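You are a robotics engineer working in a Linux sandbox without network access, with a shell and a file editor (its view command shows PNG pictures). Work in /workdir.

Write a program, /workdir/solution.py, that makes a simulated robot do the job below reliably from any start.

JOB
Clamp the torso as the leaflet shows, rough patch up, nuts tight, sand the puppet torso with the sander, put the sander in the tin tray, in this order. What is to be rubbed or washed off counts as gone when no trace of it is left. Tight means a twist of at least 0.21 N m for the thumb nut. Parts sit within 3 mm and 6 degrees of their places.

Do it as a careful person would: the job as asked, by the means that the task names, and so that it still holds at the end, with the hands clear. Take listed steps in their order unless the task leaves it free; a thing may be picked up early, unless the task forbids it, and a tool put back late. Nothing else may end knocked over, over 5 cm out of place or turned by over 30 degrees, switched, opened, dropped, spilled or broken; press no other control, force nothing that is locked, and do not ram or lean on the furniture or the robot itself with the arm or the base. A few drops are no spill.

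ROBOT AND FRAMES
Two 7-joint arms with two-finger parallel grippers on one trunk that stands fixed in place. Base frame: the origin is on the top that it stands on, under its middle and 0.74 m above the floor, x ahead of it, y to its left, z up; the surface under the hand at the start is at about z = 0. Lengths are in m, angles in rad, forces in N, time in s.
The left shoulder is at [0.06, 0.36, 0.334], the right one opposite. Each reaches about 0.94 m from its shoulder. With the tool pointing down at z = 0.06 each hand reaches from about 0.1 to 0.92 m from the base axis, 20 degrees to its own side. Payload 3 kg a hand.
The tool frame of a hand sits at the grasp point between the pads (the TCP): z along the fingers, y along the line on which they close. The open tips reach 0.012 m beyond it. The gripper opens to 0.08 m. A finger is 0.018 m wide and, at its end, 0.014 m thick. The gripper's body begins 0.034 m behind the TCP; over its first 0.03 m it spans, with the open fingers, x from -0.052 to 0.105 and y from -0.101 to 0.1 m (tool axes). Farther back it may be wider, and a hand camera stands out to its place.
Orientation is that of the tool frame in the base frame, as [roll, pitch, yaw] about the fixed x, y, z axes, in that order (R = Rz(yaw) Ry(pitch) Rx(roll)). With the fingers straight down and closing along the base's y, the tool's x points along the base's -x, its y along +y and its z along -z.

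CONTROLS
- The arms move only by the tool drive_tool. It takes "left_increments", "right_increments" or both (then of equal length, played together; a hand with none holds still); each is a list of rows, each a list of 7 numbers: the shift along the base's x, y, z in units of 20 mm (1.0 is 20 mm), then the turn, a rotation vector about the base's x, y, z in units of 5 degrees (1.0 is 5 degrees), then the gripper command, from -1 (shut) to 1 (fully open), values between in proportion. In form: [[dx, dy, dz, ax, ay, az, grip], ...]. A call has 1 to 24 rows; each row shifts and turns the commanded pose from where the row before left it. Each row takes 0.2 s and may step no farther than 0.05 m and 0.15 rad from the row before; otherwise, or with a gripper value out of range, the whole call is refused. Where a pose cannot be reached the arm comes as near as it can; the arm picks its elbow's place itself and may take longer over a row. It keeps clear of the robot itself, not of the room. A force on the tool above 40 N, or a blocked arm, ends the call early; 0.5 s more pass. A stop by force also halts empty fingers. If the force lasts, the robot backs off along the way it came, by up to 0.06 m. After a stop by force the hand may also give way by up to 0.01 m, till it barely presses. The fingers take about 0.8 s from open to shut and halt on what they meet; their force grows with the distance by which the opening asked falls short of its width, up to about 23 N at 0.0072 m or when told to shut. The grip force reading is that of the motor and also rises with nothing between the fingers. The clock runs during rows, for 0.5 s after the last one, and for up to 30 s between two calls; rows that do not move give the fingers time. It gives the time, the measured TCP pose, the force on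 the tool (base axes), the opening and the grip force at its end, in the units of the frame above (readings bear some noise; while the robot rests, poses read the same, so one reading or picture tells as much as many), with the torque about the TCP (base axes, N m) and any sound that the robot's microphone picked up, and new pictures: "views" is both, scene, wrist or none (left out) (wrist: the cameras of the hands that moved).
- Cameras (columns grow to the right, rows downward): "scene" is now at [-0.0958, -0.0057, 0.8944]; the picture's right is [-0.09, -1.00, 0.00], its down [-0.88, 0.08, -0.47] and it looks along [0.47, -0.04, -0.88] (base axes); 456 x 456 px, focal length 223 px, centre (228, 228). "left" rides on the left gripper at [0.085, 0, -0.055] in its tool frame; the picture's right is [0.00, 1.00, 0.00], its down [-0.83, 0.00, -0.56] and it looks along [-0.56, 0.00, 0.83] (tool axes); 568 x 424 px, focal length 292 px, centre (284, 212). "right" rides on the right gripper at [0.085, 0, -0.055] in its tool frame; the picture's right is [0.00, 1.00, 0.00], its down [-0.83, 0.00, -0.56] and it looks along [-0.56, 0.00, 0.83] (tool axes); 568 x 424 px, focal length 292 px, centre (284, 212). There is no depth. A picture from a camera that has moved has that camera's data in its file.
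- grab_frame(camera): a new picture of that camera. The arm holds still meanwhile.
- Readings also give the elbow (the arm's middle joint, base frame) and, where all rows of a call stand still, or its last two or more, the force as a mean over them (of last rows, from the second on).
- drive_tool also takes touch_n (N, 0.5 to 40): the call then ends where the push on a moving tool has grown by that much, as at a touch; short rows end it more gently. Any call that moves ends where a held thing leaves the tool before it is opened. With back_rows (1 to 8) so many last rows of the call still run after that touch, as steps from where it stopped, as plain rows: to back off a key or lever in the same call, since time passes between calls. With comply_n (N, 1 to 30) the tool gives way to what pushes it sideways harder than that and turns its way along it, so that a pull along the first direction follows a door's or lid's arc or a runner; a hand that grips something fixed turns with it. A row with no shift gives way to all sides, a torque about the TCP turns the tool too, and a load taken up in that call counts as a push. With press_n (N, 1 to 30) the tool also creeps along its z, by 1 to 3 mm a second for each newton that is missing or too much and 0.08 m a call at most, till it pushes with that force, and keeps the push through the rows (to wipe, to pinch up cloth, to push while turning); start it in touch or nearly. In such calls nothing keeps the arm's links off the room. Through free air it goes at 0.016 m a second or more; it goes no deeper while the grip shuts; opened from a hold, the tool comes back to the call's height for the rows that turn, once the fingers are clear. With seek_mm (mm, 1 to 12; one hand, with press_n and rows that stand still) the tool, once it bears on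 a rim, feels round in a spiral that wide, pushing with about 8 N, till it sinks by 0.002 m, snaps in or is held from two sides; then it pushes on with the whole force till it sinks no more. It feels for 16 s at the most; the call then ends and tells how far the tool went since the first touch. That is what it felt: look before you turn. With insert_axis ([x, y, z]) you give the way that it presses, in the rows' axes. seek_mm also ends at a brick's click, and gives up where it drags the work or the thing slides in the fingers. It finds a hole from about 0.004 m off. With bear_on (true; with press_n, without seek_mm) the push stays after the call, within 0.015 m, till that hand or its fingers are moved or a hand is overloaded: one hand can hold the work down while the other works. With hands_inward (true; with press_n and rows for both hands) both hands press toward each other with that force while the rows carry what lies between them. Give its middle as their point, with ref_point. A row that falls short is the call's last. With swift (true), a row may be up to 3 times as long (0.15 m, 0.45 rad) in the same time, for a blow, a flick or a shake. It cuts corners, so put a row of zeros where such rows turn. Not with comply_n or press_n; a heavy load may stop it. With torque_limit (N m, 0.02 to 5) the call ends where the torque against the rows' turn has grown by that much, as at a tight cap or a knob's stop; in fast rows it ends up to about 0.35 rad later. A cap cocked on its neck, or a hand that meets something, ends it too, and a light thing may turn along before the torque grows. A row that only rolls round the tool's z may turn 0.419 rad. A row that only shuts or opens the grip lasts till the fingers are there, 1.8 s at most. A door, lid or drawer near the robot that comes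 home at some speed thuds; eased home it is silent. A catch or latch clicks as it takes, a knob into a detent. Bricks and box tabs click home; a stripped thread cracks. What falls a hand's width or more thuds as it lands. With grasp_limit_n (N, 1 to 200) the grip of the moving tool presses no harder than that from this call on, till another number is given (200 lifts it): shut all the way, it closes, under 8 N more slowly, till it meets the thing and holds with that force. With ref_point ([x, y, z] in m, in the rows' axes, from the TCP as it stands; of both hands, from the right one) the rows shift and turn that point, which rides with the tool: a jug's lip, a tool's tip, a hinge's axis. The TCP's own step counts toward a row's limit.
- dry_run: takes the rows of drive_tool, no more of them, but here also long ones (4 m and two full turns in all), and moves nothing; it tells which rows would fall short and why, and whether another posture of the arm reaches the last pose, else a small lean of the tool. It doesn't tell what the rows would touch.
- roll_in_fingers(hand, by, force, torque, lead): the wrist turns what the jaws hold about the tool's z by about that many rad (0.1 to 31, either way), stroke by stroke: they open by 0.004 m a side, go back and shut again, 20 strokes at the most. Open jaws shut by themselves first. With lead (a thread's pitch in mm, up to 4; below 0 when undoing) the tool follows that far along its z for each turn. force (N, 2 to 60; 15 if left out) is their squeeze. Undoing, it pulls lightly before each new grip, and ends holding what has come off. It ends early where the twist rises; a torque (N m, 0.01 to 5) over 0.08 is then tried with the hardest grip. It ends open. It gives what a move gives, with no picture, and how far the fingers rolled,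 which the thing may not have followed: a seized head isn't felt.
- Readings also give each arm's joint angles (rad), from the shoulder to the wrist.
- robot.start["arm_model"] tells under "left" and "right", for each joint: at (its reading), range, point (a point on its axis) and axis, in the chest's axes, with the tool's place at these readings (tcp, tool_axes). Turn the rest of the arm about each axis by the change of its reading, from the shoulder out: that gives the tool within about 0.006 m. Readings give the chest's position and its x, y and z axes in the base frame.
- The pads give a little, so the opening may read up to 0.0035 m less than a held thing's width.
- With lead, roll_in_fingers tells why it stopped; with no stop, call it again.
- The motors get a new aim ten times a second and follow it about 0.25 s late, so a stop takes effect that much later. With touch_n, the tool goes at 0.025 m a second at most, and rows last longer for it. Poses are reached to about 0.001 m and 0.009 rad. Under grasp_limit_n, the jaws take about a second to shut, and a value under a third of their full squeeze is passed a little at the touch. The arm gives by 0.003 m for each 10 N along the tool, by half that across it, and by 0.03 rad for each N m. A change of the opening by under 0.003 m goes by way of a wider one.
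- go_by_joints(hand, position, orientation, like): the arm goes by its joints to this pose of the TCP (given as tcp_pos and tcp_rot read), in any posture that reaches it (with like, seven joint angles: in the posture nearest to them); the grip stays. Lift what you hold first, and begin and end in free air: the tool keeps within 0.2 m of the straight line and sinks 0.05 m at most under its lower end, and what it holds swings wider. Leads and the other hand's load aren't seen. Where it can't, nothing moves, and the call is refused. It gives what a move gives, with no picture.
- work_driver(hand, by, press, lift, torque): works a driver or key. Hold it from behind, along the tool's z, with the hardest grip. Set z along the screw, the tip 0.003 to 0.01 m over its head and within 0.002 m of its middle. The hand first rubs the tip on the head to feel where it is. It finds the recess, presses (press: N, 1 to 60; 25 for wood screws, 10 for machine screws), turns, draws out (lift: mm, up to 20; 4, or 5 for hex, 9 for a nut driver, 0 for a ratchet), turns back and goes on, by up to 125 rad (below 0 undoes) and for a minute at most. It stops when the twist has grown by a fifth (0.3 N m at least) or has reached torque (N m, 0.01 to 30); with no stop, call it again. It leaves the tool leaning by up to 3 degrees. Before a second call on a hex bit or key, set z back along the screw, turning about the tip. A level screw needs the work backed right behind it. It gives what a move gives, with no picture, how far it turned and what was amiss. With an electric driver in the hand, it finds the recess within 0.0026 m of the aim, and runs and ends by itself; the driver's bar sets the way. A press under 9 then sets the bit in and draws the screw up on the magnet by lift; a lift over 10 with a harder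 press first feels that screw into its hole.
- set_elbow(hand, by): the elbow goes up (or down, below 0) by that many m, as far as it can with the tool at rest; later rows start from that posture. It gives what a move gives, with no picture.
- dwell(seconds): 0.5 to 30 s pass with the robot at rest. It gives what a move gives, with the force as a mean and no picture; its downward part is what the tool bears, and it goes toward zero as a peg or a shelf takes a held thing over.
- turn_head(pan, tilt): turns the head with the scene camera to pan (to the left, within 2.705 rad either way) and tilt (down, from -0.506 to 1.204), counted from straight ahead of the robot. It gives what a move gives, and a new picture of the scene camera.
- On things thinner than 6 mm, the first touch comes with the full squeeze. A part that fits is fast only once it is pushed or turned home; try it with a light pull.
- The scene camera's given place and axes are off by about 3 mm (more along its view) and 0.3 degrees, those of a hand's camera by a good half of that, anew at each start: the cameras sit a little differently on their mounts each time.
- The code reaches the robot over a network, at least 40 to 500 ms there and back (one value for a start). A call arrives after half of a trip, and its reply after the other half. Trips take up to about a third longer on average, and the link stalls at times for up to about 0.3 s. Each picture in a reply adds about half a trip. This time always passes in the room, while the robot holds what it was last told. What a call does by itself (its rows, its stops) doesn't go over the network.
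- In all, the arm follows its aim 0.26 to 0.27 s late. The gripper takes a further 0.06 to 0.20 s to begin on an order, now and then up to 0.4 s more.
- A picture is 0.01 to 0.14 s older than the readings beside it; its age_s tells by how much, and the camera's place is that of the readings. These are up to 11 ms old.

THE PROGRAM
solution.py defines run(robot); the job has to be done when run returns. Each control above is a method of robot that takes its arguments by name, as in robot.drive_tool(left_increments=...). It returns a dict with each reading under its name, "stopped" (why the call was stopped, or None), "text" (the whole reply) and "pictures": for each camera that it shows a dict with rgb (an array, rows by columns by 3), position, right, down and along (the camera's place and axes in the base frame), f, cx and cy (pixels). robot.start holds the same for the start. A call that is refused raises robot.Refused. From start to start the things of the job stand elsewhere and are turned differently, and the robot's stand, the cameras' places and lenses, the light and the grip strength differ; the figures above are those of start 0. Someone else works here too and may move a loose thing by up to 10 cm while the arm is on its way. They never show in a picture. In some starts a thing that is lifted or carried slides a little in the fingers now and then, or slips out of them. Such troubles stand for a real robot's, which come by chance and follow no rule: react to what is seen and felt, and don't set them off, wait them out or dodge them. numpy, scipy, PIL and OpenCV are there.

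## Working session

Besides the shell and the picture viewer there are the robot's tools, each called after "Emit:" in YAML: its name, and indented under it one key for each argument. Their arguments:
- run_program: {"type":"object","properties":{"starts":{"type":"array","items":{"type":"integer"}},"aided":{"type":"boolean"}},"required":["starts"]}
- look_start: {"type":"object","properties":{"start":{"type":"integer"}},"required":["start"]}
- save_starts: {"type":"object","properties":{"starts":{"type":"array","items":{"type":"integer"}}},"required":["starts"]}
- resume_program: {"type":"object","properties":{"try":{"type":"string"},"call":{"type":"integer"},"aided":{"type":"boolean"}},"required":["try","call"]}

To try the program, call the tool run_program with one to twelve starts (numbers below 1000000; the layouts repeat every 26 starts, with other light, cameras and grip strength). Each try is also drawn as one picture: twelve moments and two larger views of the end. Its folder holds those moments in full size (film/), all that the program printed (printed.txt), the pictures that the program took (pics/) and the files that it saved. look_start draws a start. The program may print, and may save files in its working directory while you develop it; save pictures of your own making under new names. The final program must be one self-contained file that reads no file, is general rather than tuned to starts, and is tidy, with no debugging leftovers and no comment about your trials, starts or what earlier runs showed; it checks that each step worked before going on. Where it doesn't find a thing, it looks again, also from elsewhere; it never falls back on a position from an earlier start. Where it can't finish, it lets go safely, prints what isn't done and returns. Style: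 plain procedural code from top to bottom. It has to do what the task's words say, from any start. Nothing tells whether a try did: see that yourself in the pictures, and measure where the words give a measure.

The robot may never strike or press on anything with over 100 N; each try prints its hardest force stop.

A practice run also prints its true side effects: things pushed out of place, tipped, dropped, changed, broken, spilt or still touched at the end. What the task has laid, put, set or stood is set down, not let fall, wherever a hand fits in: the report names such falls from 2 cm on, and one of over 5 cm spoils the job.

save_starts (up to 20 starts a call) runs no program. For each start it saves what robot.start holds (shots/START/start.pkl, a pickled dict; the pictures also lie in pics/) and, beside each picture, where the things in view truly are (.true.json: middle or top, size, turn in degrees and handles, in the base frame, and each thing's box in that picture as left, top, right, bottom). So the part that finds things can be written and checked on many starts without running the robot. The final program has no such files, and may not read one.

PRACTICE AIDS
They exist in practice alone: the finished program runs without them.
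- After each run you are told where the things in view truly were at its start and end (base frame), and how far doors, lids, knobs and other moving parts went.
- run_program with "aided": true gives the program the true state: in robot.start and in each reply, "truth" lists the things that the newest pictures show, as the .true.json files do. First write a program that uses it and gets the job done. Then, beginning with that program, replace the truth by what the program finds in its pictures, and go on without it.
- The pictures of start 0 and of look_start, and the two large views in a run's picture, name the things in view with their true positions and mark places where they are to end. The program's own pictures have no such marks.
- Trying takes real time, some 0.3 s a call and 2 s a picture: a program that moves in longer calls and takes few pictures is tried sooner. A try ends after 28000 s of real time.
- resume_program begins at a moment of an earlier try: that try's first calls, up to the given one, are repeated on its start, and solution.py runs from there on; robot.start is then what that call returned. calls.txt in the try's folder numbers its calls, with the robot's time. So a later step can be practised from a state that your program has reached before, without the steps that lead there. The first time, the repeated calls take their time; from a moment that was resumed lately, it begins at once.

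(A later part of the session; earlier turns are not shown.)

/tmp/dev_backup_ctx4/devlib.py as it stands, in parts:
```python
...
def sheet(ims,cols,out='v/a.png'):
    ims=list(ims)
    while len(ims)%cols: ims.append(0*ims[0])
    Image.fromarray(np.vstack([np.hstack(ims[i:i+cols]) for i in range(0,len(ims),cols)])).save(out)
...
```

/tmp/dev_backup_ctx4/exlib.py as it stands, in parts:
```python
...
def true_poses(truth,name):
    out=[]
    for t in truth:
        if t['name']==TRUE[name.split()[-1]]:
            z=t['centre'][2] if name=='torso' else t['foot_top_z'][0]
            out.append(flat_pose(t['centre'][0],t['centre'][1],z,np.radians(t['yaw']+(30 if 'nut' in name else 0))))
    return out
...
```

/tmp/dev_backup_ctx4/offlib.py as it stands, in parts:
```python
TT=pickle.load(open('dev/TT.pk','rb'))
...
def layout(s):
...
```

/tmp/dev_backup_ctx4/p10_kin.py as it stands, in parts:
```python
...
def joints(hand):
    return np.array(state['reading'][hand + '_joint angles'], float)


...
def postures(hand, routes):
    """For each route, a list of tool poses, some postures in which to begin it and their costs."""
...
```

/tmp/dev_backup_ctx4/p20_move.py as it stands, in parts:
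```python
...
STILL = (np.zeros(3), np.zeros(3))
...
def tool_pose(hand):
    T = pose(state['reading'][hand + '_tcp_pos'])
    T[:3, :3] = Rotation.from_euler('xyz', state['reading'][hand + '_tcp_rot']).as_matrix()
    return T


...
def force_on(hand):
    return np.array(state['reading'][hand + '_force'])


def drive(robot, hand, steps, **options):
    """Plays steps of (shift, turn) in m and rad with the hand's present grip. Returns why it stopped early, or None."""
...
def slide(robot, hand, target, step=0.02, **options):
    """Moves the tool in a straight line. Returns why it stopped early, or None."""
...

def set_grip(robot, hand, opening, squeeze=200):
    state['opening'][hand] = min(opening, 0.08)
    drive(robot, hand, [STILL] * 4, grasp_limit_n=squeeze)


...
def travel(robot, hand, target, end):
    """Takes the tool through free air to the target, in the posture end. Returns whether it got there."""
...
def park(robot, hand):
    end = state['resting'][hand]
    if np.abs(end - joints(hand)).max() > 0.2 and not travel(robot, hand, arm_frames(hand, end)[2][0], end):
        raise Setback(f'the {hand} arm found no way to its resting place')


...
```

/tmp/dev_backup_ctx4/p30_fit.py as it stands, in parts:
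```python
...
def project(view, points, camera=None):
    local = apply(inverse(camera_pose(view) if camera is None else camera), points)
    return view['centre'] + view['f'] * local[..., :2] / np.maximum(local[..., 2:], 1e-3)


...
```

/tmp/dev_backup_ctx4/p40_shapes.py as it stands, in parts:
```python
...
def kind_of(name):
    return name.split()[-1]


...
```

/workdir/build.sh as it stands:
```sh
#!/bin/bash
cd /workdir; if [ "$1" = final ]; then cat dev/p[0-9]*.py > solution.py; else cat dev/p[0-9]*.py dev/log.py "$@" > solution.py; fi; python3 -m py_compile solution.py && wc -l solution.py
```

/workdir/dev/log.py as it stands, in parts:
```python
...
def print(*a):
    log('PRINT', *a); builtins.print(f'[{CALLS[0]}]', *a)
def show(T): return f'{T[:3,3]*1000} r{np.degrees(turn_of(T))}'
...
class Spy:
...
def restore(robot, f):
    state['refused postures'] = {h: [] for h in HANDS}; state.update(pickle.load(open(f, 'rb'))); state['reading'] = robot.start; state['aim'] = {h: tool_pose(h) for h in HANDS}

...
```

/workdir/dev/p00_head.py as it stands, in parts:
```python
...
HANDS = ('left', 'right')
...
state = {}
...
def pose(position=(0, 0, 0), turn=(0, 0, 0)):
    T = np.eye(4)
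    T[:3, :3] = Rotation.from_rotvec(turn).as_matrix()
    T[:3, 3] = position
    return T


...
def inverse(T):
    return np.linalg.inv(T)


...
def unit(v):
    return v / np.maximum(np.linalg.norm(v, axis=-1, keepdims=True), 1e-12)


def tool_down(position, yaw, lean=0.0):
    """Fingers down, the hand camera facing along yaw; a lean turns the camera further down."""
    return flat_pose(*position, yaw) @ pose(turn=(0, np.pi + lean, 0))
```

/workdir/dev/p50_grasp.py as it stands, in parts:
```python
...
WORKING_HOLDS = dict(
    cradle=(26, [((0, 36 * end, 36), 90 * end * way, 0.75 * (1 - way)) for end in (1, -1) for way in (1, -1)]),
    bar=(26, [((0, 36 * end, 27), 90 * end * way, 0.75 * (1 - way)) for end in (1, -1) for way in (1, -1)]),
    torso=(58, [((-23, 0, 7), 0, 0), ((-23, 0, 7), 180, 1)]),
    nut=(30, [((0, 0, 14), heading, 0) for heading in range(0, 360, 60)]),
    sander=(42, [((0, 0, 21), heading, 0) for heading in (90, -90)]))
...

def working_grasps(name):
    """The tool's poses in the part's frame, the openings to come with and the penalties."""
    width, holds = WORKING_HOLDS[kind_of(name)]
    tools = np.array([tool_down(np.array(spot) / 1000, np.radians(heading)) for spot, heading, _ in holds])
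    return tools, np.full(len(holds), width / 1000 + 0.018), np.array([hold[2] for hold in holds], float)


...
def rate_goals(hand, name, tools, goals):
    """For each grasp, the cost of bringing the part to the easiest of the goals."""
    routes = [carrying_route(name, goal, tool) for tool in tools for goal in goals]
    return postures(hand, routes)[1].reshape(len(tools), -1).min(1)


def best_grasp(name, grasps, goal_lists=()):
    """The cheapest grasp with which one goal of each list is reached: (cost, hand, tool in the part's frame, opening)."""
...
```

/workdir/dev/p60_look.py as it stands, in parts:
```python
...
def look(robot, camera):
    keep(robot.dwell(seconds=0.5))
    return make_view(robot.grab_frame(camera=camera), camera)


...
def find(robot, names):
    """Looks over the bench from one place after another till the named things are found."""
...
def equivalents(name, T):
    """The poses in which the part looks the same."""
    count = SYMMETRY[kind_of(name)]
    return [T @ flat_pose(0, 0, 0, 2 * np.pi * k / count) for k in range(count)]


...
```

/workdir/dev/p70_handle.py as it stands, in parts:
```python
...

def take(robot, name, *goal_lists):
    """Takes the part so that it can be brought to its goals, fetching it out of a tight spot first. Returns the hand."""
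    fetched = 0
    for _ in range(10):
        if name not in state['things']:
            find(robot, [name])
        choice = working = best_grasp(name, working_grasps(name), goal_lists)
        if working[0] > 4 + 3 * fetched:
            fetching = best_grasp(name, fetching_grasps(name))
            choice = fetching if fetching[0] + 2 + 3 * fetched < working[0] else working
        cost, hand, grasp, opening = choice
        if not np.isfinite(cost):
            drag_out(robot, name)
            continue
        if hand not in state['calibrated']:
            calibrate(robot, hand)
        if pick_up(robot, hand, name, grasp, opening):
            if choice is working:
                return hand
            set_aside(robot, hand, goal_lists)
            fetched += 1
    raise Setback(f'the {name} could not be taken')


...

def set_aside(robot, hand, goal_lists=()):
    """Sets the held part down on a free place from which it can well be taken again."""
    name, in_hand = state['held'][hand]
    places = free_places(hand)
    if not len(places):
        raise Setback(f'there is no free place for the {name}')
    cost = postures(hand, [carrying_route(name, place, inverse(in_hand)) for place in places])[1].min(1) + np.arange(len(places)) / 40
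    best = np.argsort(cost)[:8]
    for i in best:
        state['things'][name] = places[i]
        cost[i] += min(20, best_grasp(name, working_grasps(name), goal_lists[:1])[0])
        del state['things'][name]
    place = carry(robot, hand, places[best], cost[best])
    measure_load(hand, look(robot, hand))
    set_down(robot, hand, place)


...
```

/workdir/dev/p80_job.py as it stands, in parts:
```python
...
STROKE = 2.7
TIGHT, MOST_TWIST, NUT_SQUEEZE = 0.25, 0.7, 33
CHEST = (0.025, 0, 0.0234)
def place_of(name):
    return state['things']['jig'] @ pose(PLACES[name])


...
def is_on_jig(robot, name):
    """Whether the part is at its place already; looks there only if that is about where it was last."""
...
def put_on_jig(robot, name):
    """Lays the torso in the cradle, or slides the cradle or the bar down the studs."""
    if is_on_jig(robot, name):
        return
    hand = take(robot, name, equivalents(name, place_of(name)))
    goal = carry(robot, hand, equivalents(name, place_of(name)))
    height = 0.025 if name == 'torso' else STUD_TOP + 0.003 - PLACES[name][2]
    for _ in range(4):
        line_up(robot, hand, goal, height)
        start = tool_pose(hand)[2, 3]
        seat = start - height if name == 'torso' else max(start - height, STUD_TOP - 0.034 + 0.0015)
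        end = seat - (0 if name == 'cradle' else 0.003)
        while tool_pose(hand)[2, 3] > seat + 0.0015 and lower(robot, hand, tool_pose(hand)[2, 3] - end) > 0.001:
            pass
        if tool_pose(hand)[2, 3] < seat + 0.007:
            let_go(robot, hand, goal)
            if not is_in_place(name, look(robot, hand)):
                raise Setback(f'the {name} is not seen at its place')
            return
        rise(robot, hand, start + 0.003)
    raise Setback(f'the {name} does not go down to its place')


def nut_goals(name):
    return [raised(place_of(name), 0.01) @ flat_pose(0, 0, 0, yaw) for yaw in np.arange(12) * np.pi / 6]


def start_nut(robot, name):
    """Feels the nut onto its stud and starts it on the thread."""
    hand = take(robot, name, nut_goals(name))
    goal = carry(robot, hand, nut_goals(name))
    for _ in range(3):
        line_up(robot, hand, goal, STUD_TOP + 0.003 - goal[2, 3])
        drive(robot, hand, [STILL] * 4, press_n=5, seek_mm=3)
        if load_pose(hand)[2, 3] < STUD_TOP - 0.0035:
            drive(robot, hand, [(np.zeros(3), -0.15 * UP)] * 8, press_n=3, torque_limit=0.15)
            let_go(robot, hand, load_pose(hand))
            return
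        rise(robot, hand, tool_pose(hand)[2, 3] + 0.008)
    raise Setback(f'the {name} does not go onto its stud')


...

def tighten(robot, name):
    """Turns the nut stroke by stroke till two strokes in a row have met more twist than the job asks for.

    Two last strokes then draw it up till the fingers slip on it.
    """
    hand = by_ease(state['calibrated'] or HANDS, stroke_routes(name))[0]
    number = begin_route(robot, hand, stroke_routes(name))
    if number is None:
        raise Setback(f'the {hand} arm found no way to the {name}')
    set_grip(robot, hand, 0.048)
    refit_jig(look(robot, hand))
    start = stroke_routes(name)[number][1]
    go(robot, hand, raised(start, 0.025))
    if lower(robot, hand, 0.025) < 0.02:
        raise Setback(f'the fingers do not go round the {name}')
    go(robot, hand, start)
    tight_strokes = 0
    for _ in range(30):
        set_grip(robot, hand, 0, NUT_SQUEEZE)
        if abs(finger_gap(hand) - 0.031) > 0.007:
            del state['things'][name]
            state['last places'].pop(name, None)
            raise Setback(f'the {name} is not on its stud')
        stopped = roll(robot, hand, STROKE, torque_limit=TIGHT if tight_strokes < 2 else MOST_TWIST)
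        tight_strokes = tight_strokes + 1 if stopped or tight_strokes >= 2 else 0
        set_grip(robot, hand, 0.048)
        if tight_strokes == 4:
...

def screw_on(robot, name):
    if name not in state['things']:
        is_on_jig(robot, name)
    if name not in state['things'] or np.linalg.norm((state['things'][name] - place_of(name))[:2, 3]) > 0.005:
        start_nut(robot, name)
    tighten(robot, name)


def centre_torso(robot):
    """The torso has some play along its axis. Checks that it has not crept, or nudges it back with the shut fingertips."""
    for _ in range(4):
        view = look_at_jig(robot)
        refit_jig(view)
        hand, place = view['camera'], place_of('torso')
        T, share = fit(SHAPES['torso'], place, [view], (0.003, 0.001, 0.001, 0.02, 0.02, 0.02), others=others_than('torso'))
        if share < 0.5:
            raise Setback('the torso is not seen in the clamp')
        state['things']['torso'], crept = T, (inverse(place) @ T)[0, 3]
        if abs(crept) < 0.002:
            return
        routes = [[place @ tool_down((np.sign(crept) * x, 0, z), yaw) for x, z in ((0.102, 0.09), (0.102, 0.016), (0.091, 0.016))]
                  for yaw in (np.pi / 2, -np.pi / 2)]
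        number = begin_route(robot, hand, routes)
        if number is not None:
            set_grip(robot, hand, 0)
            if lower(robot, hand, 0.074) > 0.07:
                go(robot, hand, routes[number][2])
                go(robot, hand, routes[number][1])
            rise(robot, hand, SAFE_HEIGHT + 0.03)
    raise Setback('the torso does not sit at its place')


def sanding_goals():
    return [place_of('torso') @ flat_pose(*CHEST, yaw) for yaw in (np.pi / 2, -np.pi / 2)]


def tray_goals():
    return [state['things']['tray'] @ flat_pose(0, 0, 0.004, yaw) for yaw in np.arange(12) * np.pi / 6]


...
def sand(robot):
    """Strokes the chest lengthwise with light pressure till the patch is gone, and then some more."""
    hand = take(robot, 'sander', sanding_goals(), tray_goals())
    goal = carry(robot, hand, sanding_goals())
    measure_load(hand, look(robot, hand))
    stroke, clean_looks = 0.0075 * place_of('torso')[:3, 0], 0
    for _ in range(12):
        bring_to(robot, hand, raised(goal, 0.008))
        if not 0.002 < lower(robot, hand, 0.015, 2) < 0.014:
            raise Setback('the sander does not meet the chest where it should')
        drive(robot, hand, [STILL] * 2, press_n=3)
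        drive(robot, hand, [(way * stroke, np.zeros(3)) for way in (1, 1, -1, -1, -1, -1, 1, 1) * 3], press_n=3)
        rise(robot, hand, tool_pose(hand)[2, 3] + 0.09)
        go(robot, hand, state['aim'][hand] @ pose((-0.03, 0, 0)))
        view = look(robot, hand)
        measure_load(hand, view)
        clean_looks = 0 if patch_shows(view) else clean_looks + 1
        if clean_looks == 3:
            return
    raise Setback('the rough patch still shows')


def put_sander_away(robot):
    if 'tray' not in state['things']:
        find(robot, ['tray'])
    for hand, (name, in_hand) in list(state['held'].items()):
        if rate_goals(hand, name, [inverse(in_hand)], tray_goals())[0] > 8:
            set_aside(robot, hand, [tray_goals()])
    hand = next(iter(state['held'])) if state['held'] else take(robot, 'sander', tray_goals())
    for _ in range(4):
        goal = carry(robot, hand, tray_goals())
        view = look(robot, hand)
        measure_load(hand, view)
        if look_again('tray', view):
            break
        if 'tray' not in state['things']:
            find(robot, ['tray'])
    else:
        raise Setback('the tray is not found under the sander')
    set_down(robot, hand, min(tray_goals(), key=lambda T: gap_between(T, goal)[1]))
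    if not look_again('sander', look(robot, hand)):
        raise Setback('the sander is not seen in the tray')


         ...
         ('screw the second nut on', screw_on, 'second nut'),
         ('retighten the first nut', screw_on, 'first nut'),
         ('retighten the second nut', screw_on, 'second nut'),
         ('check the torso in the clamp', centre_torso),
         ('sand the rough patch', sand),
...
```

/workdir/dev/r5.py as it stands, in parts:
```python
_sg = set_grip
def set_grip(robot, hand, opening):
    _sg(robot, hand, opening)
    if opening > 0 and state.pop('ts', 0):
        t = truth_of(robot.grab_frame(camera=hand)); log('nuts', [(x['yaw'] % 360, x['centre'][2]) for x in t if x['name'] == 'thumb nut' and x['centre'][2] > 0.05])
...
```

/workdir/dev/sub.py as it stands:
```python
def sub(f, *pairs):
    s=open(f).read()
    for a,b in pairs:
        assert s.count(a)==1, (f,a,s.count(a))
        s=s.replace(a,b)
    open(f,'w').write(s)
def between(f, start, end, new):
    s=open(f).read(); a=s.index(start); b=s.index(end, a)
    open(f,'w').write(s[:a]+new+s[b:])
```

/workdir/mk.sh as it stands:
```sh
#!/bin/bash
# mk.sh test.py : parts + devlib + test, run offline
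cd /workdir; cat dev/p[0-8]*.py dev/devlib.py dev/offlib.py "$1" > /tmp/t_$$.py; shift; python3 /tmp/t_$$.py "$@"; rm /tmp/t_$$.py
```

```bash
cd /workdir; cp -r dev /tmp/dev_backup_ctx5; for s in 14 16 18; do echo == $s; grep -n -B9 "slipped out" runs/050_start$s/log.txt | cut -c1-200; done; for s in 14 16 18; do echo $s lifts $(grep -c "load " runs/050_start$s/log.txt) $(grep -c "'touch_n': 6" runs/050_start$s/log.txt); done
```

```text
== 14
24-[34]   drive r  [116.3 126.5 160.7] F [ 0.8 -0.5  0.3] gap 44.2  
25-[36] v007 right
26-[36] search cradle 0.95 [138.1  99.2   0. ] r[ 0.   0.  36.9] err [1.1 0.2 0. ] yaw 37/-143.0 tilt 0/0
27-[37]   go_by r  [116.2 127.8  81.4] F [-0.4  0.5  0.3] gap 44.2  
28-[39] v008 right
29-[40]   drive r {'touch_n': 6} [116.4 128.1  35.2] F [ 0.2 -0.2 -0.5] gap 44.2  
30-[41]   go_by r  [116.5 128.   35.7] F [ 0.   0.7 -0.3] gap 44.2  
31-[42]   drive r  [116.8 127.9  35.8] F [ 0.  -0.2  0.1] gap 25.2  
32-[43]   drive r  [115.5 127.  156. ] F [ 0.5 -0.5 -0.8] gap 0.0  
33:[43] PRINT Setback in "put the cradle on the studs": the cradle slipped out of the fingers
== 16
472-[494]   drive l  [201.9  18.2 145.7] F [0.  0.7 0.3] gap 59.6  
473-[496] v065 left
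474-[496] search sander 0.99 [203.   20.7   0. ] r[ -0.   -0.  -96.8] err [-2.  -0.3 -0.3] yaw -97/83.0 tilt 0/0
475-[497]   go_by l  [203.9  20.4  67. ] F [ 1.2  0.9 -0.1] gap 59.6  
476-[499] v066 left
477-[500]   drive l {'touch_n': 6} [202.6  21.9  21.7] F [-0.8 -0.7 -0.7] gap 59.6  
478-[501]   go_by l  [203.5  21.5  21.5] F [-0.2 -0.2  0.2] gap 59.6  
479-[502]   drive l  [203.3  21.1  21.5] F [ 0.1 -0.2  1.5] gap 40.7  
480-[503]   drive l  [204.1  20.9 130.8] F [-0.3 -0.7  0.1] gap 0.0 stopped in row 7 (left hand): the held thing left the tool 
481:[503] PRINT Setback in "sand the rough patch": the sander slipped out of the fingers
--
765-[736]   drive l  [306.4  82.5 150.2] F [-0.3 -0.2  0.1] gap 60.6  
766-[738] v109 left
767-[738] search sander 0.87 [315.9  78.9   0. ] r[ 0.   0.  56.9] err [-0.1 -0.1 -0.3] yaw 57/-123.0 tilt 0/0
768-[739]   go_by l  [303.9  85.7  70.8] F [0.6 0.1 0.5] gap 60.6  
769-[741] v110 left
770-[742]   drive l {'touch_n': 6} [303.8  86.4  26. ] F [ 0.5  0.3 -0.7] gap 60.6  
771-[743]   go_by l  [303.3  87.8  25.8] F [ 0.4  0.9 -0.2] gap 60.6  
772-[744]   drive l  [303.4  87.9  25.7] F [-0.5  0.3 -0.5] gap 40.5  
773-[745]   drive l  [305.2  84.3 146. ] F [-0.3 -0.1  0.5] gap 0.0 stopped in row 7 (left hand): the held thing left the tool 
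774:[745] PRINT Setback in "put the sander in the tray": the sander slipped out of the fingers
== 18
154-[176] load first nut True 0 0 moved [0. 0. 0.] r[-0.  0. -0.] err [-0.3  0.3 13.1] yaw -71/-105.0 tilt 0/0
155-[180] v039 left
156-[180] load first nut True 0 0 moved [0. 0. 0.] r[-0.  0. -0.] err [ 0.4  0.6 13.2] yaw -39/-73.0 tilt 0/0
157-[180] refit_jig 0.95 [ 349.4 -124.5    0. ] r[ -0.   -0.  -99.3]
158-[181]   go_by l  [315.4 -74.3 111.6] F [-1.3  0.4  5.5] gap 30.1  
159-[183] v040 left
160-[183] load first nut True 0 0 moved [0. 0. 0.] r[-0.  0. -0.] err [ 0.2 -0.2 11.8] yaw -39/-73.0 tilt 0/0
161-[183] refit_jig 0.94 [ 349.2 -124.4    0. ] r[ -0.   -0.  -99.3]
162-[184]   go_by l  [315.6 -72.7 119.5] F [-0.9 -0.1  0.4] gap 0.0 stopped (left hand): the held thing left the tool 
163:[184] PRINT Setback in "screw the first nut on": the first nut slipped out of the fingers
--
522-[538]   drive l  [ 221.2 -184.5  150.7] F [-1.3 -0.7  0. ] gap 77.5  
523-[540] v074 left
524-[540] search sander 0.91 [ 216.7 -247.3    0. ] r[  -0.    -0.  -149.8] err [-0.3  1.7 -0.3] yaw -150/-149.0 tilt 0/0
525-[541]   go_by l  [ 217.8 -224.4   70.8] F [ 0.4 -0.1  0.2] gap 77.5  
526-[543] v075 left
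527-[544]   drive l {'touch_n': 6} [ 216.7 -246.9   25.5] F [ 0.5  1.  -0.6] gap 77.5  
528-[545]   go_by l  [ 216.7 -246.8   25.3] F [ 0.3 -0.1  0.2] gap 77.5  
529-[546]   drive l  [ 216.6 -246.8   25.8] F [-0.7 -0.1 -0.7] gap 40.8  
530-[547]   drive l  [ 219.  -187.2  144.3] F [-0.1  0.4 -1.1] gap 0.0 stopped in row 7 (left hand): the held thing left the tool 
531:[547] PRINT Setback in "sand the rough patch": the sander slipped out of the fingers
14 lifts 0 1
16 lifts 47 19
18 lifts 43 10
```

```bash
cd /workdir; cat > dev/t37.py <<'EOF'
np.set_printoptions(precision=2,suppress=True)
def leaning(name):
    tools,op,pen=working_grasps(name)
    leans=np.radians([0,-12,-24,-36,10,20])
    return np.array([T@pose(turn=(0,l,0)) for l in leans for T in tools]),np.repeat(leans,len(tools))
for s in range(26):
    layout(s); T=true_poses(TT[s],'tray')[0]; state['things']={'tray':T}
    tools,leans=leaning('sander'); out=[]
    for h in HANDS:
        c=rate_goals(h,'sander',tools[::2],tray_goals()); out.append(c)
    print(s,T[:2,3]*1000,*out,flush=True)
EOF
./mk.sh dev/t37.py
```

```text
0 [ 386. -406.] [ inf  inf 6.04 5.74  inf 6.47] [1.71 0.42 0.37 0.65 0.55 0.33]
1 [ 548. -288.] [ inf 6.04 5.48 5.17 6.47 5.74] [0.57 0.6  0.69 0.8  0.59 0.66]
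2 [ 465. -307.] [5.84 4.03 3.56 3.74 4.2  3.63] [0.4  0.42 0.49 0.59 0.41 0.46]
3 [ 310. -416.] [ inf 6.27 5.09 5.51  inf 5.5 ] [ inf 1.53 1.09 0.77 1.77 1.67]
4 [ 504. -415.] [inf inf inf inf inf inf] [0.46 0.5  0.61 0.77 0.49 0.54]
5 [ 616. -335.] [inf inf inf inf inf inf] [0.8  0.78 0.9  1.01 0.78 0.85]
6 [ 440. -345.] [ inf 5.6  5.07 4.73 6.85 5.39] [0.36 0.45 0.5  0.69 0.43 0.49]
7 [ 486. -397.] [inf inf inf inf inf inf] [0.43 0.46 0.53 0.67 0.45 0.5 ]
8 [ 410. -570.] [inf inf inf inf inf inf] [0.4  0.43 0.5  0.71 0.41 0.46]
9 [ 421. -409.] [inf inf inf inf inf inf] [0.6  0.43 0.43 0.98 0.35 0.42]
10 [ 337. -329.] [3.6  2.81 2.64 2.86 2.9  2.65] [6.93 1.45 0.63 0.37 1.84 0.84]
11 [ 423. -372.] [ inf 7.   5.26 5.22  inf 5.87] [0.63 0.35 0.43 1.17 0.34 0.39]
12 [ 582. -295.] [ inf  inf 7.56 8.06  inf  inf] [0.67 0.7  0.8  0.91 0.7  0.77]
13 [ 335. -503.] [inf inf inf inf inf inf] [2.74 0.84 0.33 0.41 1.07 0.31]
14 [ 321. -371.] [5.45 3.88 3.46 3.85 4.18 3.82] [ inf 1.21 0.89 0.48 1.79 1.43]
15 [ 347. -303.] [2.89 2.3  2.22 2.45 2.36 2.2 ] [8.04 1.38 0.45 0.39 1.76 0.52]
16 [ 266. -480.] [inf inf inf inf inf inf] [ inf 1.84 1.79 0.41 1.83 2.54]
17 [ 512. -412.] [inf inf inf inf inf inf] [0.48 0.52 0.63 0.71 0.5  0.56]
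18 [ 418. -465.] [inf inf inf inf inf inf] [0.44 0.43 0.48 0.62 0.41 0.47]
19 [ 436. -357.] [ inf 5.95 5.41 5.   7.8  5.79] [0.39 0.44 0.45 0.96 0.42 0.47]
20 [ 571. -305.] [ inf  inf 7.29 7.39  inf  inf] [0.63 0.65 0.76 0.86 0.65 0.72]
21 [ 480. -429.] [inf inf inf inf inf inf] [0.43 0.46 0.52 0.99 0.51 0.52]
22 [ 412. -377.] [ inf 6.45 5.2  4.96  inf 5.51] [0.91 0.34 0.42 0.61 0.33 0.38]
23 [ 598. -297.] [inf inf inf inf inf inf] [0.73 0.77 0.85 0.97 0.78 0.87]
24 [ 598. -333.] [inf inf inf inf inf inf] [0.72 0.73 0.84 0.99 0.72 0.81]
25 [ 549. -390.] [inf inf inf inf inf inf] [0.56 0.59 0.78 0.87 0.58 0.65]
```

```bash
cd /workdir; git status 2>/dev/null | head -2; grep -n "NUT_SQUEEZE\|squeeze" dev/p*.py; cat > /tmp/e1.py <<'EOF'
exec(open('dev/sub.py').read())
sub('dev/p20_move.py',
("def set_grip(robot, hand, opening, squeeze=200):", "def set_grip(robot, hand, opening):"),
("drive(robot, hand, [STILL] * 4, grasp_limit_n=squeeze)", "drive(robot, hand, [STILL] * 4)"))
sub('dev/p80_job.py',
("TIGHT, MOST_TWIST, NUT_SQUEEZE = 0.25, 0.7, 33", "TIGHT, MOST_TWIST = 0.25, 0.7"),
("set_grip(robot, hand, 0, NUT_SQUEEZE)", "set_grip(robot, hand, 0)"),
("def tighten(robot, name):", "def tighten(robot, name, tight_strokes):"),
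("""    tight_strokes = 0
    for _ in range(30):""", "    for _ in range(30):"),
("""def screw_on(robot, name):
    if name not in state['things']:
        is_on_jig(robot, name)
    if name not in state['things'] or np.linalg.norm((state['things'][name] - place_of(name))[:2, 3]) > 0.005:
        start_nut(robot, name)
    tighten(robot, name)
""", """def screw_on(robot, name, tight_strokes=0):
    if name not in state['things']:
        is_on_jig(robot, name)
    if name not in state['things'] or np.linalg.norm((state['things'][name] - place_of(name))[:2, 3]) > 0.005:
        start_nut(robot, name)
        tight_strokes = 0
    tighten(robot, name, tight_strokes)
"""),
("""         ('retighten the first nut', screw_on, 'first nut'),
         ('retighten the second nut', screw_on, 'second nut'),
""", """         ('retighten the first nut', screw_on, 'first nut', 2),
"""),
("""            set_aside(robot, hand, [tray_goals()])
    hand = next(iter(state['held'])) if state['held'] else take(robot, 'sander', tray_goals())
""", """            set_aside(robot, hand, grasps, [tray_goals()])
    hand = next(iter(state['held'])) if state['held'] else take(robot, 'sander', grasps, tray_goals())
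"""),
("""        find(robot, ['tray'])
    for hand, (name, in_hand) in list""", """        find(robot, ['tray'])
    grasps = working_grasps('sander', leans=(0, -0.3, -0.6, 0.3))
    for hand, (name, in_hand) in list"""),
("take(robot, name, equivalents(name, place_of(name)))", "take(robot, name, working_grasps(name), equivalents(name, place_of(name)))"),
("take(robot, name, nut_goals(name))", "take(robot, name, working_grasps(name), nut_goals(name))"),
("take(robot, 'sander', sanding_goals(), tray_goals())", "take(robot, 'sander', working_grasps('sander'), sanding_goals(), tray_goals())"))
sub('dev/p50_grasp.py',
('''def working_grasps(name):
    """The tool's poses in the part's frame, the openings to come with and the penalties."""
    width, holds = WORKING_HOLDS[kind_of(name)]
    tools = np.array([tool_down(np.array(spot) / 1000, np.radians(heading)) for spot, heading, _ in holds])
    return tools, np.full(len(holds), width / 1000 + 0.018), np.array([hold[2] for hold in holds], float)
''', '''def working_grasps(name, leans=(0,)):
    """The tool's poses in the part's frame, the openings to come with and the penalties."""
    width, holds = WORKING_HOLDS[kind_of(name)]
    tools = np.array([tool_down(np.array(spot) / 1000, np.radians(heading), lean) for spot, heading, _ in holds for lean in leans])
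    return tools, np.full(len(tools), width / 1000 + 0.018), np.array([hold[2] + abs(lean) for hold in holds for lean in leans], float)
'''))
sub('dev/p70_handle.py',
("def take(robot, name, *goal_lists):", "def take(robot, name, grasps, *goal_lists):"),
("choice = working = best_grasp(name, working_grasps(name), goal_lists)", "choice = working = best_grasp(name, grasps, goal_lists)"),
("set_aside(robot, hand, goal_lists)", "set_aside(robot, hand, grasps, goal_lists)"),
("def set_aside(robot, hand, goal_lists=()):", "def set_aside(robot, hand, grasps=None, goal_lists=()):"),
("best_grasp(name, working_grasps(name), goal_lists[:1])[0]", "best_grasp(name, grasps or working_grasps(name), goal_lists[:1])[0]"))
EOF
python3 /tmp/e1.py; ./build.sh; cat dev/r9.py | head -40
```

```text
dev/p20_move.py:62:def set_grip(robot, hand, opening, squeeze=200):
dev/p20_move.py:64:    drive(robot, hand, [STILL] * 4, grasp_limit_n=squeeze)
dev/p80_job.py:10:TIGHT, MOST_TWIST, NUT_SQUEEZE = 0.25, 0.7, 33
dev/p80_job.py:146:        set_grip(robot, hand, 0, NUT_SQUEEZE)
1617 solution.py
def run(robot):
    robot = Spy(robot)
    restore(robot, '/workdir/runs/042_start0/state16.pk')
    P = builtins.print
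    try:
        for n in ('bar', 'second nut', 'cradle', 'first nut'):
            T = state['things'][n]; drag_out(robot, n); find(robot, [n]); P(n, show(T), show(state['things'][n]))
        hand = take(robot, 'torso', equivalents('torso', place_of('torso'))); set_aside(robot, hand); n = 'torso'
        T = state['things'][n]; drag_out(robot, n); find(robot, [n]); P(n, show(T), show(state['things'][n]))
    except Exception: P(traceback.format_exc())
```

```bash
cd /workdir; cat > dev/r9.py <<'EOF'
def frame(p, z, x):
    T = pose(p); z = unit(np.array(z, float)); x = unit(np.array(x, float)); T[:3, :3] = np.stack([x, np.cross(z, x), z], 1); return T
def run(robot):
    raw = robot; robot = Spy(robot)
    restore(robot, '/workdir/runs/042_start0/state16.pk')
    P = builtins.print
    rest = dict(state['resting'])
    try:
        s = 0.7071
        for title, A, B, gap in [('opposite crossed', frame((0.45, 0, 0.3), (0, -1, 0), (1, 0, 0)), frame((0.45, 0, 0.3), (0, 1, 0), (0, 0, 1)), 0.048),
                            ('right angle 72', frame((0.486, 0, 0.25), (0, -s, -s), (1, 0, 0)), frame((0.414, 0, 0.25), (0, s, -s), (-1, 0, 0)), 0.048)]:
            for h in HANDS: set_grip(robot, h, gap)
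            q, c = postures('left', [[A]]); P(title, 'left', c.min()); ok = travel(robot, 'left', A, q[0, c.argmin()]); P(ok)
            state['resting']['left'] = joints('left')
            B0 = B @ pose((0, 0, -0.16))
            q, c = postures('right', [[B0]]); P('right', c.min()); ok = travel(robot, 'right', B0, q[0, c.argmin()]); P(ok)
            if ok:
                rows = [[*(B[:3, 2] * 0.01 / 0.02), 0, 0, 0, gap / 0.04 - 1]] * 20
                P(raw.dry_run(right_increments=np.array(rows).tolist())['text'][-700:])
                P(slide(robot, 'right', B, 0.01, touch_n=5), show(inverse(B) @ tool_pose('right')), force_on('right'), show(inverse(A) @ tool_pose('left')))
                P(state['reading']['text'][-400:])
                look(robot, 'right'); look(robot, 'left')
                slide(robot, 'right', B0)
                park(robot, 'right')
            state['resting'].update(rest)
            park(robot, 'left')
    except Exception: P(traceback.format_exc())
EOF
./build.sh dev/r9.py
```

```text
1644 solution.py
```

Emit:
resume_program:
  try: "042_start0"
  call: 16
  aided: true

```text
start 0: the program ran to its end; ended at 84 s after 41 calls; force stops 0; side effects: none; picture: runs/051_start0/film.png
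truly, at the start (base frame, m): waist cradle middle [0.262, 0.109, 0.017], turned -71.0 degrees; puppet torso middle [0.419, 0.271, 0.031], turned -96.0 degrees; clamp bar middle [0.151, -0.12, 0.013], turned 132.0 degrees; thumb nut middle [0.195, 0.037, 0.009], turned -43.0 degrees; thumb nut middle [0.197, -0.289, 0.009], turned 11.0 degrees; sander middle [0.24, -0.214, 0.016], turned 145.0 degrees; jig tray top [0.386, -0.406, 0.004], turned -67.0 degrees; leaflet middle [0.623, -0.128, 0.133], turned -98.0 degrees; tin tray middle [0.386, -0.406, 0.009], turned -67.0 degrees; torso rest middle [0.419, 0.272, 0.014], turned -96.0 degrees
truly, at the end (base frame, m): waist cradle middle [0.262, 0.109, 0.017], turned -71.0 degrees; puppet torso middle [0.419, 0.271, 0.031], turned -96.0 degrees; clamp bar middle [0.151, -0.12, 0.013], turned 132.0 degrees; thumb nut middle [0.195, 0.037, 0.009], turned -43.0 degrees; thumb nut middle [0.197, -0.289, 0.009], turned 11.0 degrees; sander middle [0.24, -0.214, 0.016], turned 145.0 degrees; jig tray top [0.386, -0.406, 0.004], turned -67.0 degrees; leaflet middle [0.623, -0.128, 0.133], turned -98.0 degrees; torso rest middle [0.419, 0.272, 0.014], turned -96.0 degrees
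opposite crossed left inf
True
right 0.4680415347812875
solution.py:1633: UserWarning: Gimbal lock detected. Setting third angle to zero since it is not possible to uniquely determine all angles.
  q, c = postures('right', [[B0]]); P('right', c.min()); ok = travel(robot, 'right', B0, q[0, c.argmin()]); P(ok)
True
every row is in reach
None [-1.9 -0.4 -0.4] r[ 0.1 -0.1 -0.2] [-0.1  0.7  0.1] [ 0.   0.2 -0.6] r[-0.1 -0.2 -0. ]
.7, 0.1]
right_ft_torque: [-0.01, 0.0, 0.02]
right_finger_gap: 0.0481
right_gripper_force: 0.1
right_joint angles: [0.141, 0.038, 0.278, 2.513, 1.916, 1.333, 0.545]
right_elbow: [0.1487, -0.3226, 0.6468]
right joints allow a turn about the tool's z of: [1.396, -4.189]
chest position: [0.0001, 0.0, 0.334]
chest axes: [[1.0, 0.0, 0.0], [0.0, 1.0, 0.0], [0.0, 0.0, 1.0]]
head pan, tilt: [-0.087, 1.08]
Traceback (most recent call last):
  File "solution.py", line 1643, in run
    park(robot, 'left')
    ~~~~^^^^^^^^^^^^^^^
  File "solution.py", line 375, in park
    raise Setback(f'the {hand} arm found no way to its resting place')
<run_path>.Setback: the left arm found no way to its resting place
```

```bash
cd /workdir; cat runs/051_start0/log.txt | cut -c1-220; ls runs/051_start0 runs/051_start0/film runs/051_start0/pics
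```

```text
[1]   drive l  [ 311.6 -353.7  334.7] F [-0.2 -0.2 -0.6] gap 48.0  
[2]   drive r  [ 387.5 -524.   716.3] F [1.  0.7 0.3] gap 48.1  
[32]   drive r {'touch_n': 5} [449.6  -0.4 298.1] F [-0.1  0.7  0.1] gap 48.1  
[34] v001 right
[36] v002 left
[37]   drive r  [ 448.8 -161.   298.1] F [-0.8  0.1 -0.5] gap 48.1  
runs/051_start0:
calls.txt
film
film.png
log.txt
pics
printed.txt
solution.py
v001.pkl
v002.pkl

runs/051_start0/film:
00_0s.png
01_5s.png
02_16s.png
03_22s.png
04_29s.png
05_35s.png
06_46s.png
07_53s.png
08_58s.png
09_64s.png
10_80s.png
11_84s.png

runs/051_start0/pics:
021_left.json
021_left.png
064_right.json
064_right.png
066_left.json
066_left.png
```

View /workdir/runs/051_start0/film.png

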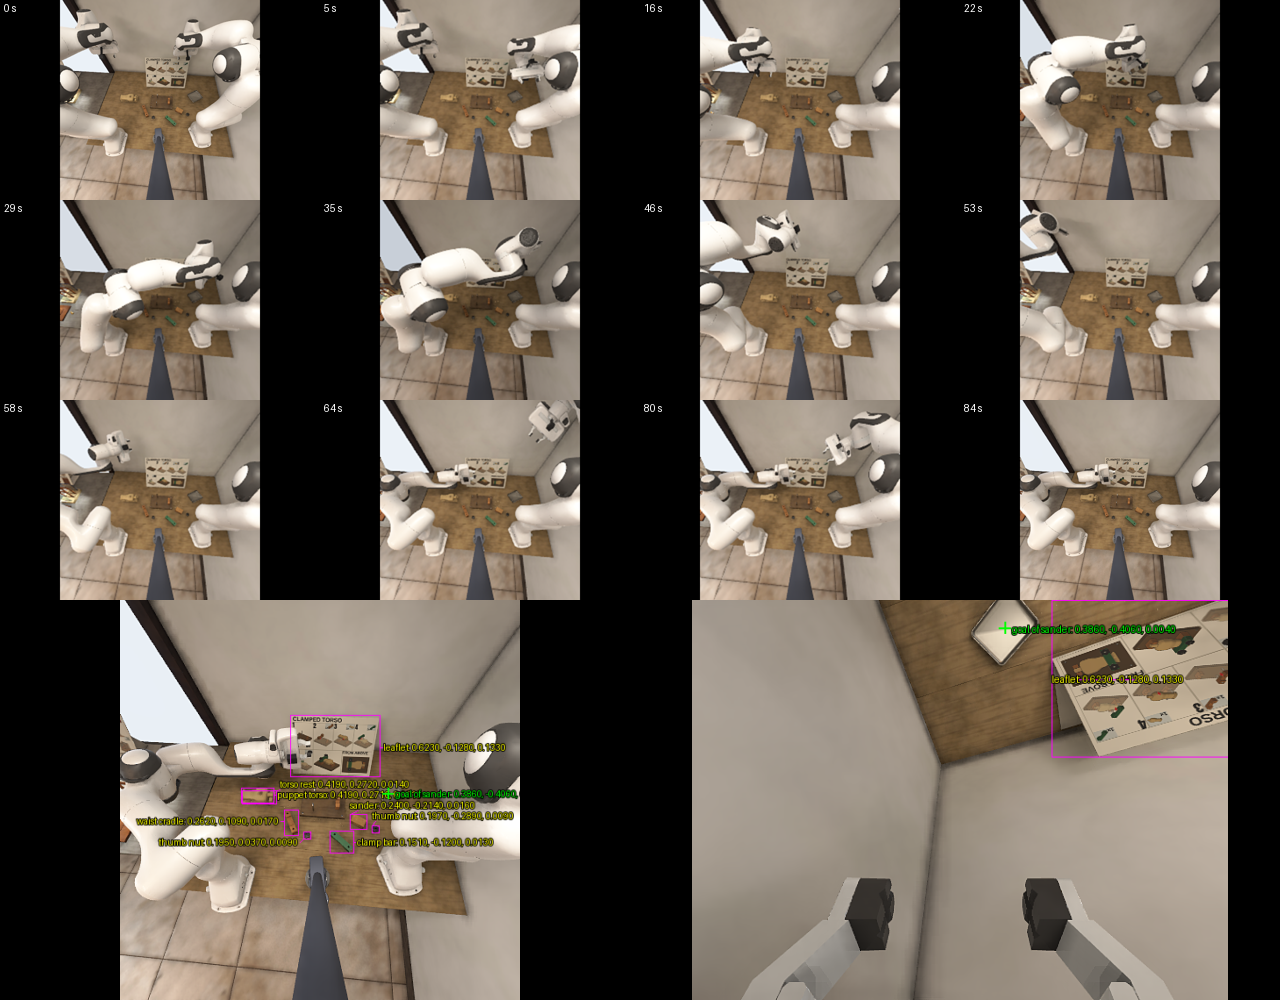

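```bash
cd /workdir; grep -n "load second nut\|seek_mm\|PRINT" runs/050_start18/log.txt | cut -c1-260 | sed -n 1,40p; grep -n "load first nut" runs/050_start18/log.txt | head -3;  sed -n '/\[42[0-9]\]/,/\[43[0-9]\] PRINT/p' runs/050_start23/log.txt | tail -8 | cut -c1-220; cat dev/ov.py
```

```text
163:[184] PRINT Setback in "screw the first nut on": the first nut slipped out of the fingers
263:[293] load second nut True 0 0 moved [ 0. -0.  0.] r[0. 0. 0.] err [-0.   0.1 -0.6] yaw 105/-165.0 tilt 0/0
273:[297] load second nut True 0 0 moved [ 0. -0.  0.] r[0. 0. 0.] err [-0.5 -0.1 -0.2] yaw 77/167.0 tilt 0/0
289:[322] load second nut True 0 0 moved [ 0. -0.  0.] r[ 0. -0. -0.] err [0.1 0.1 3.4] yaw 77/164.0 tilt 0/0
291:[325] load second nut True 0 0 moved [ 0. -0.  0.] r[ 0. -0. -0.] err [-0.3  0.7  2.7] yaw 80/168.0 tilt 0/0
295:[328] load second nut True 0 0 moved [ 0. -0.  0.] r[ 0. -0. -0.] err [ 0.7 -0.2  3.5] yaw 80/168.0 tilt 0/0
297:[329]   drive l {'press_n': 5, 'seek_mm': 3} [398.5 -87.8 102.9] F [ 0.2 -1.  -0.3] gap 30.7 stopped in row 4 (left hand): it sank and bears again, or is held from two sides 
300:[332] load second nut True 0 0 moved [ 0. -0.  0.] r[ 0. -0. -0.] err [0.3 0.3 3. ] yaw 81/168.0 tilt 0/0
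305:[336] load second nut True 0 0 moved [ 0. -0.  0.] r[ 0. -0. -0.] err [0.6 0.2 3.8] yaw 81/168.0 tilt 0/0
310:[340] load second nut True 0 0 moved [ 0. -0.  0.] r[ 0. -0. -0.] err [0.2 0.4 3. ] yaw 81/168.0 tilt 0/0
315:[344] load second nut True 0 0 moved [ 0. -0.  0.] r[ 0. -0. -0.] err [0.7 0.2 3.5] yaw 81/168.0 tilt 0/0
317:[345]   drive l {'press_n': 5, 'seek_mm': 3} [398.6 -87.5 103.2] F [ 0.2 -1.3 -0.2] gap 30.7 stopped in row 4 (left hand): it sank and bears again, or is held from two sides 
320:[348] load second nut True 0 0 moved [ 0. -0.  0.] r[ 0. -0. -0.] err [0.7 0.4 3.2] yaw 81/168.0 tilt 0/0
325:[352] load second nut True 0 0 moved [ 0. -0.  0.] r[ 0. -0. -0.] err [0.9 0.3 4.1] yaw 81/168.0 tilt 0/0
330:[356] load second nut True 0 0 moved [ 0. -0.  0.] r[ 0. -0. -0.] err [0.5 0.5 4.1] yaw 81/168.0 tilt 0/0
335:[360] load second nut True 0 0 moved [ 0. -0.  0.] r[ 0. -0. -0.] err [ 0.7 -0.4  3.9] yaw 81/168.0 tilt 0/0
337:[361]   drive l {'press_n': 5, 'seek_mm': 3} [399.1 -87.6 103.2] F [-4.3 -0.4  5.7] gap 30.7  
339:[362] PRINT Setback in "screw the second nut on": the second nut does not go onto its stud
350:[366] load second nut True 0 0 moved [ 0. -0.  0.] r[ 0. -0. -0.] err [0.2 0.  3.6] yaw 107/-166.0 tilt 0/0
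366:[383] load second nut True 0 0 moved [-0. -0. -0.] r[-0.  0. -0.] err [ 0.5 -0.1  0.6] yaw 104/-166.0 tilt 0/0
368:[386] load second nut True 0 0 moved [-0. -0. -0.] r[-0.  0. -0.] err [ 0.7 -0.2 -0.3] yaw 81/170.0 tilt 0/0
372:[389] load second nut True 0 0 moved [-0. -0. -0.] r[-0.  0. -0.] err [ 0.3 -0.2  0.5] yaw 81/170.0 tilt 0/0
374:[390]   drive l {'press_n': 5, 'seek_mm': 3} [399.3 -87.3  99.6] F [ 1.  -0.7  0.3] gap 31.0 stopped in row 4 (left hand): it sank and bears again, or is held from two sides 
531:[547] PRINT Setback in "sand the rough patch": the sander slipped out of the fingers
624:[653] PRINT The torso is clamped and sanded, and the sander is in the tray.
154:[176] load first nut True 0 0 moved [0. 0. 0.] r[-0.  0. -0.] err [-0.3  0.3 13.1] yaw -71/-105.0 tilt 0/0
156:[180] load first nut True 0 0 moved [0. 0. 0.] r[-0.  0. -0.] err [ 0.4  0.6 13.2] yaw -39/-73.0 tilt 0/0
160:[183] load first nut True 0 0 moved [0. 0. 0.] r[-0.  0. -0.] err [ 0.2 -0.2 11.8] yaw -39/-73.0 tilt 0/0
[424]   drive r  [293.6 -30.9  95.7] F [0.9 0.  0.9] gap 47.7  
[425]   drive r  [293.9 -30.7  95.9] F [1.6 0.8 0. ] gap 30.9  
[426]   drive r {'torque_limit': 0.7} [294.6 -31.   95.8] F [ 1.2  3.  -1.4] gap 30.9 tq 0.19 grip 30.9 [129.0, 9.0]  
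[427]   drive r  [294.4 -31.9  95.8] F [-0.1 -0.6 -0.9] gap 47.7  
[428]   drive r  [294.2 -31.  139.8] F [ 0.5 -0.2 -0.3] gap 47.7  
[430] v055 right
[430] refit_jig 0.57 [287.  -95.2   0. ] r[  0.    0.  -54.7]
[430] PRINT Setback in "screw the second nut on": the second nut is not seen at its place
import sys
ims=[]
for f in sys.argv[3:]:
    d=pickle.load(open(f,'rb')); v=load(f); state.update(d['state'])
    im=np.ascontiguousarray(v['rgb'][::-1,::-1]); z=float(sys.argv[2]); im=cv2.resize(im,None,fx=z,fy=z,interpolation=cv2.INTER_CUBIC)
    items={n:(shape_of(n),T) for n,T in state['things'].items() if n.split()[-1] in SHAPES}
    for h,(n,H) in state['held'].items(): items[n]=(shape_of(n),tool_pose(h)@H)
    for n,(shape,T) in items.items():
        e,a=outline(shape,T,v,[o for k,o in items.items() if k!=n],spacing=6)
        for p in (np.array(v['rgb'].shape[1::-1])-0.5-project(v,apply(T,edge_points(shape,e,a))))*z-0.5: cv2.circle(im,tuple(int(round(x*8)) for x in p),6,(0,255,255),-1,cv2.LINE_AA,3)
    cv2.putText(im,f.split('/')[-1][:-4],(4,14),0,0.45,(255,0,0),1); ims.append(im)
sheet(ims,int(sys.argv[1]))
```

```bash
cd /workdir; grep -n "\[29[37]\] v\|\[32[25]\] v\|\[17[6]\] v\|\[38[36]\] v" runs/050_start18/log.txt; ls runs/050_start18/v04*.pkl runs/050_start18/v05*.pkl | tr '\n' ' '; cat > dev/t38.py <<'EOF'
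import sys
ims=[]
for f in sys.argv[1:]:
    v=restore(f); h=v['camera']; name,H=state['held'][h]
    c=project(v,tool_pose(h)[:3,3][None])[0]; z=3.2
    M=np.array([[-z,0,200+z*c[0]],[0,-z,170+z*c[1]]])
    im=cv2.warpAffine(v['rgb'],M,(400,400),flags=cv2.INTER_CUBIC)
    im=(255*(im/255.)**0.7).astype('u1')
    cv2.putText(im,f.split('/')[-1][:-4],(4,14),0,0.45,(255,0,0),1); ims.append(im)
sheet(ims,3)
EOF
grep -B1 "load .* nut" runs/050_start18/log.txt | grep -o "v0[0-9]* [a-z]*\|err.*" | paste - - | head -30
```

```text
153:[176] v038 left
262:[293] v046 right
272:[297] v047 right
288:[322] v050 left
290:[325] v051 left
365:[383] v064 left
367:[386] v065 left
runs/050_start18/v040.pkl runs/050_start18/v041.pkl runs/050_start18/v042.pkl runs/050_start18/v043.pkl runs/050_start18/v044.pkl runs/050_start18/v045.pkl runs/050_start18/v046.pkl runs/050_start18/v047.pkl runs/050_start18/v048.pkl runs/050_start18/v049.pkl runs/050_start18/v050.pkl runs/050_start18/v051.pkl runs/050_start18/v052.pkl runs/050_start18/v053.pkl runs/050_start18/v054.pkl runs/050_start18/v055.pkl runs/050_start18/v056.pkl runs/050_start18/v057.pkl runs/050_start18/v058.pkl runs/050_start18/v059.pkl v038 left	err [-0.3  0.3 13.1] yaw -71/-105.0 tilt 0/0
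v039 left	err [ 0.4  0.6 13.2] yaw -39/-73.0 tilt 0/0
v040 left	err [ 0.2 -0.2 11.8] yaw -39/-73.0 tilt 0/0
v046 right	err [-0.   0.1 -0.6] yaw 105/-165.0 tilt 0/0
v047 right	err [-0.5 -0.1 -0.2] yaw 77/167.0 tilt 0/0
v050 left	err [0.1 0.1 3.4] yaw 77/164.0 tilt 0/0
v051 left	err [-0.3  0.7  2.7] yaw 80/168.0 tilt 0/0
v052 left	err [ 0.7 -0.2  3.5] yaw 80/168.0 tilt 0/0
v053 left	err [0.3 0.3 3. ] yaw 81/168.0 tilt 0/0
v054 left	err [0.6 0.2 3.8] yaw 81/168.0 tilt 0/0
v055 left	err [0.2 0.4 3. ] yaw 81/168.0 tilt 0/0
v056 left	err [0.7 0.2 3.5] yaw 81/168.0 tilt 0/0
v057 left	err [0.7 0.4 3.2] yaw 81/168.0 tilt 0/0
v058 left	err [0.9 0.3 4.1] yaw 81/168.0 tilt 0/0
v059 left	err [0.5 0.5 4.1] yaw 81/168.0 tilt 0/0
v060 left	err [ 0.7 -0.4  3.9] yaw 81/168.0 tilt 0/0
v061 left	err [0.2 0.  3.6] yaw 107/-166.0 tilt 0/0
v064 left	err [ 0.5 -0.1  0.6] yaw 104/-166.0 tilt 0/0
v065 left	err [ 0.7 -0.2 -0.3] yaw 81/170.0 tilt 0/0
v066 left	err [ 0.3 -0.2  0.5] yaw 81/170.0 tilt 0/0
```

```bash
cd /workdir; R=runs/050_start18; ./mk.sh dev/t38.py $R/v038.pkl $R/v039.pkl $R/v047.pkl $R/v050.pkl $R/v053.pkl $R/v066.pkl
```

```text
(no output)
```

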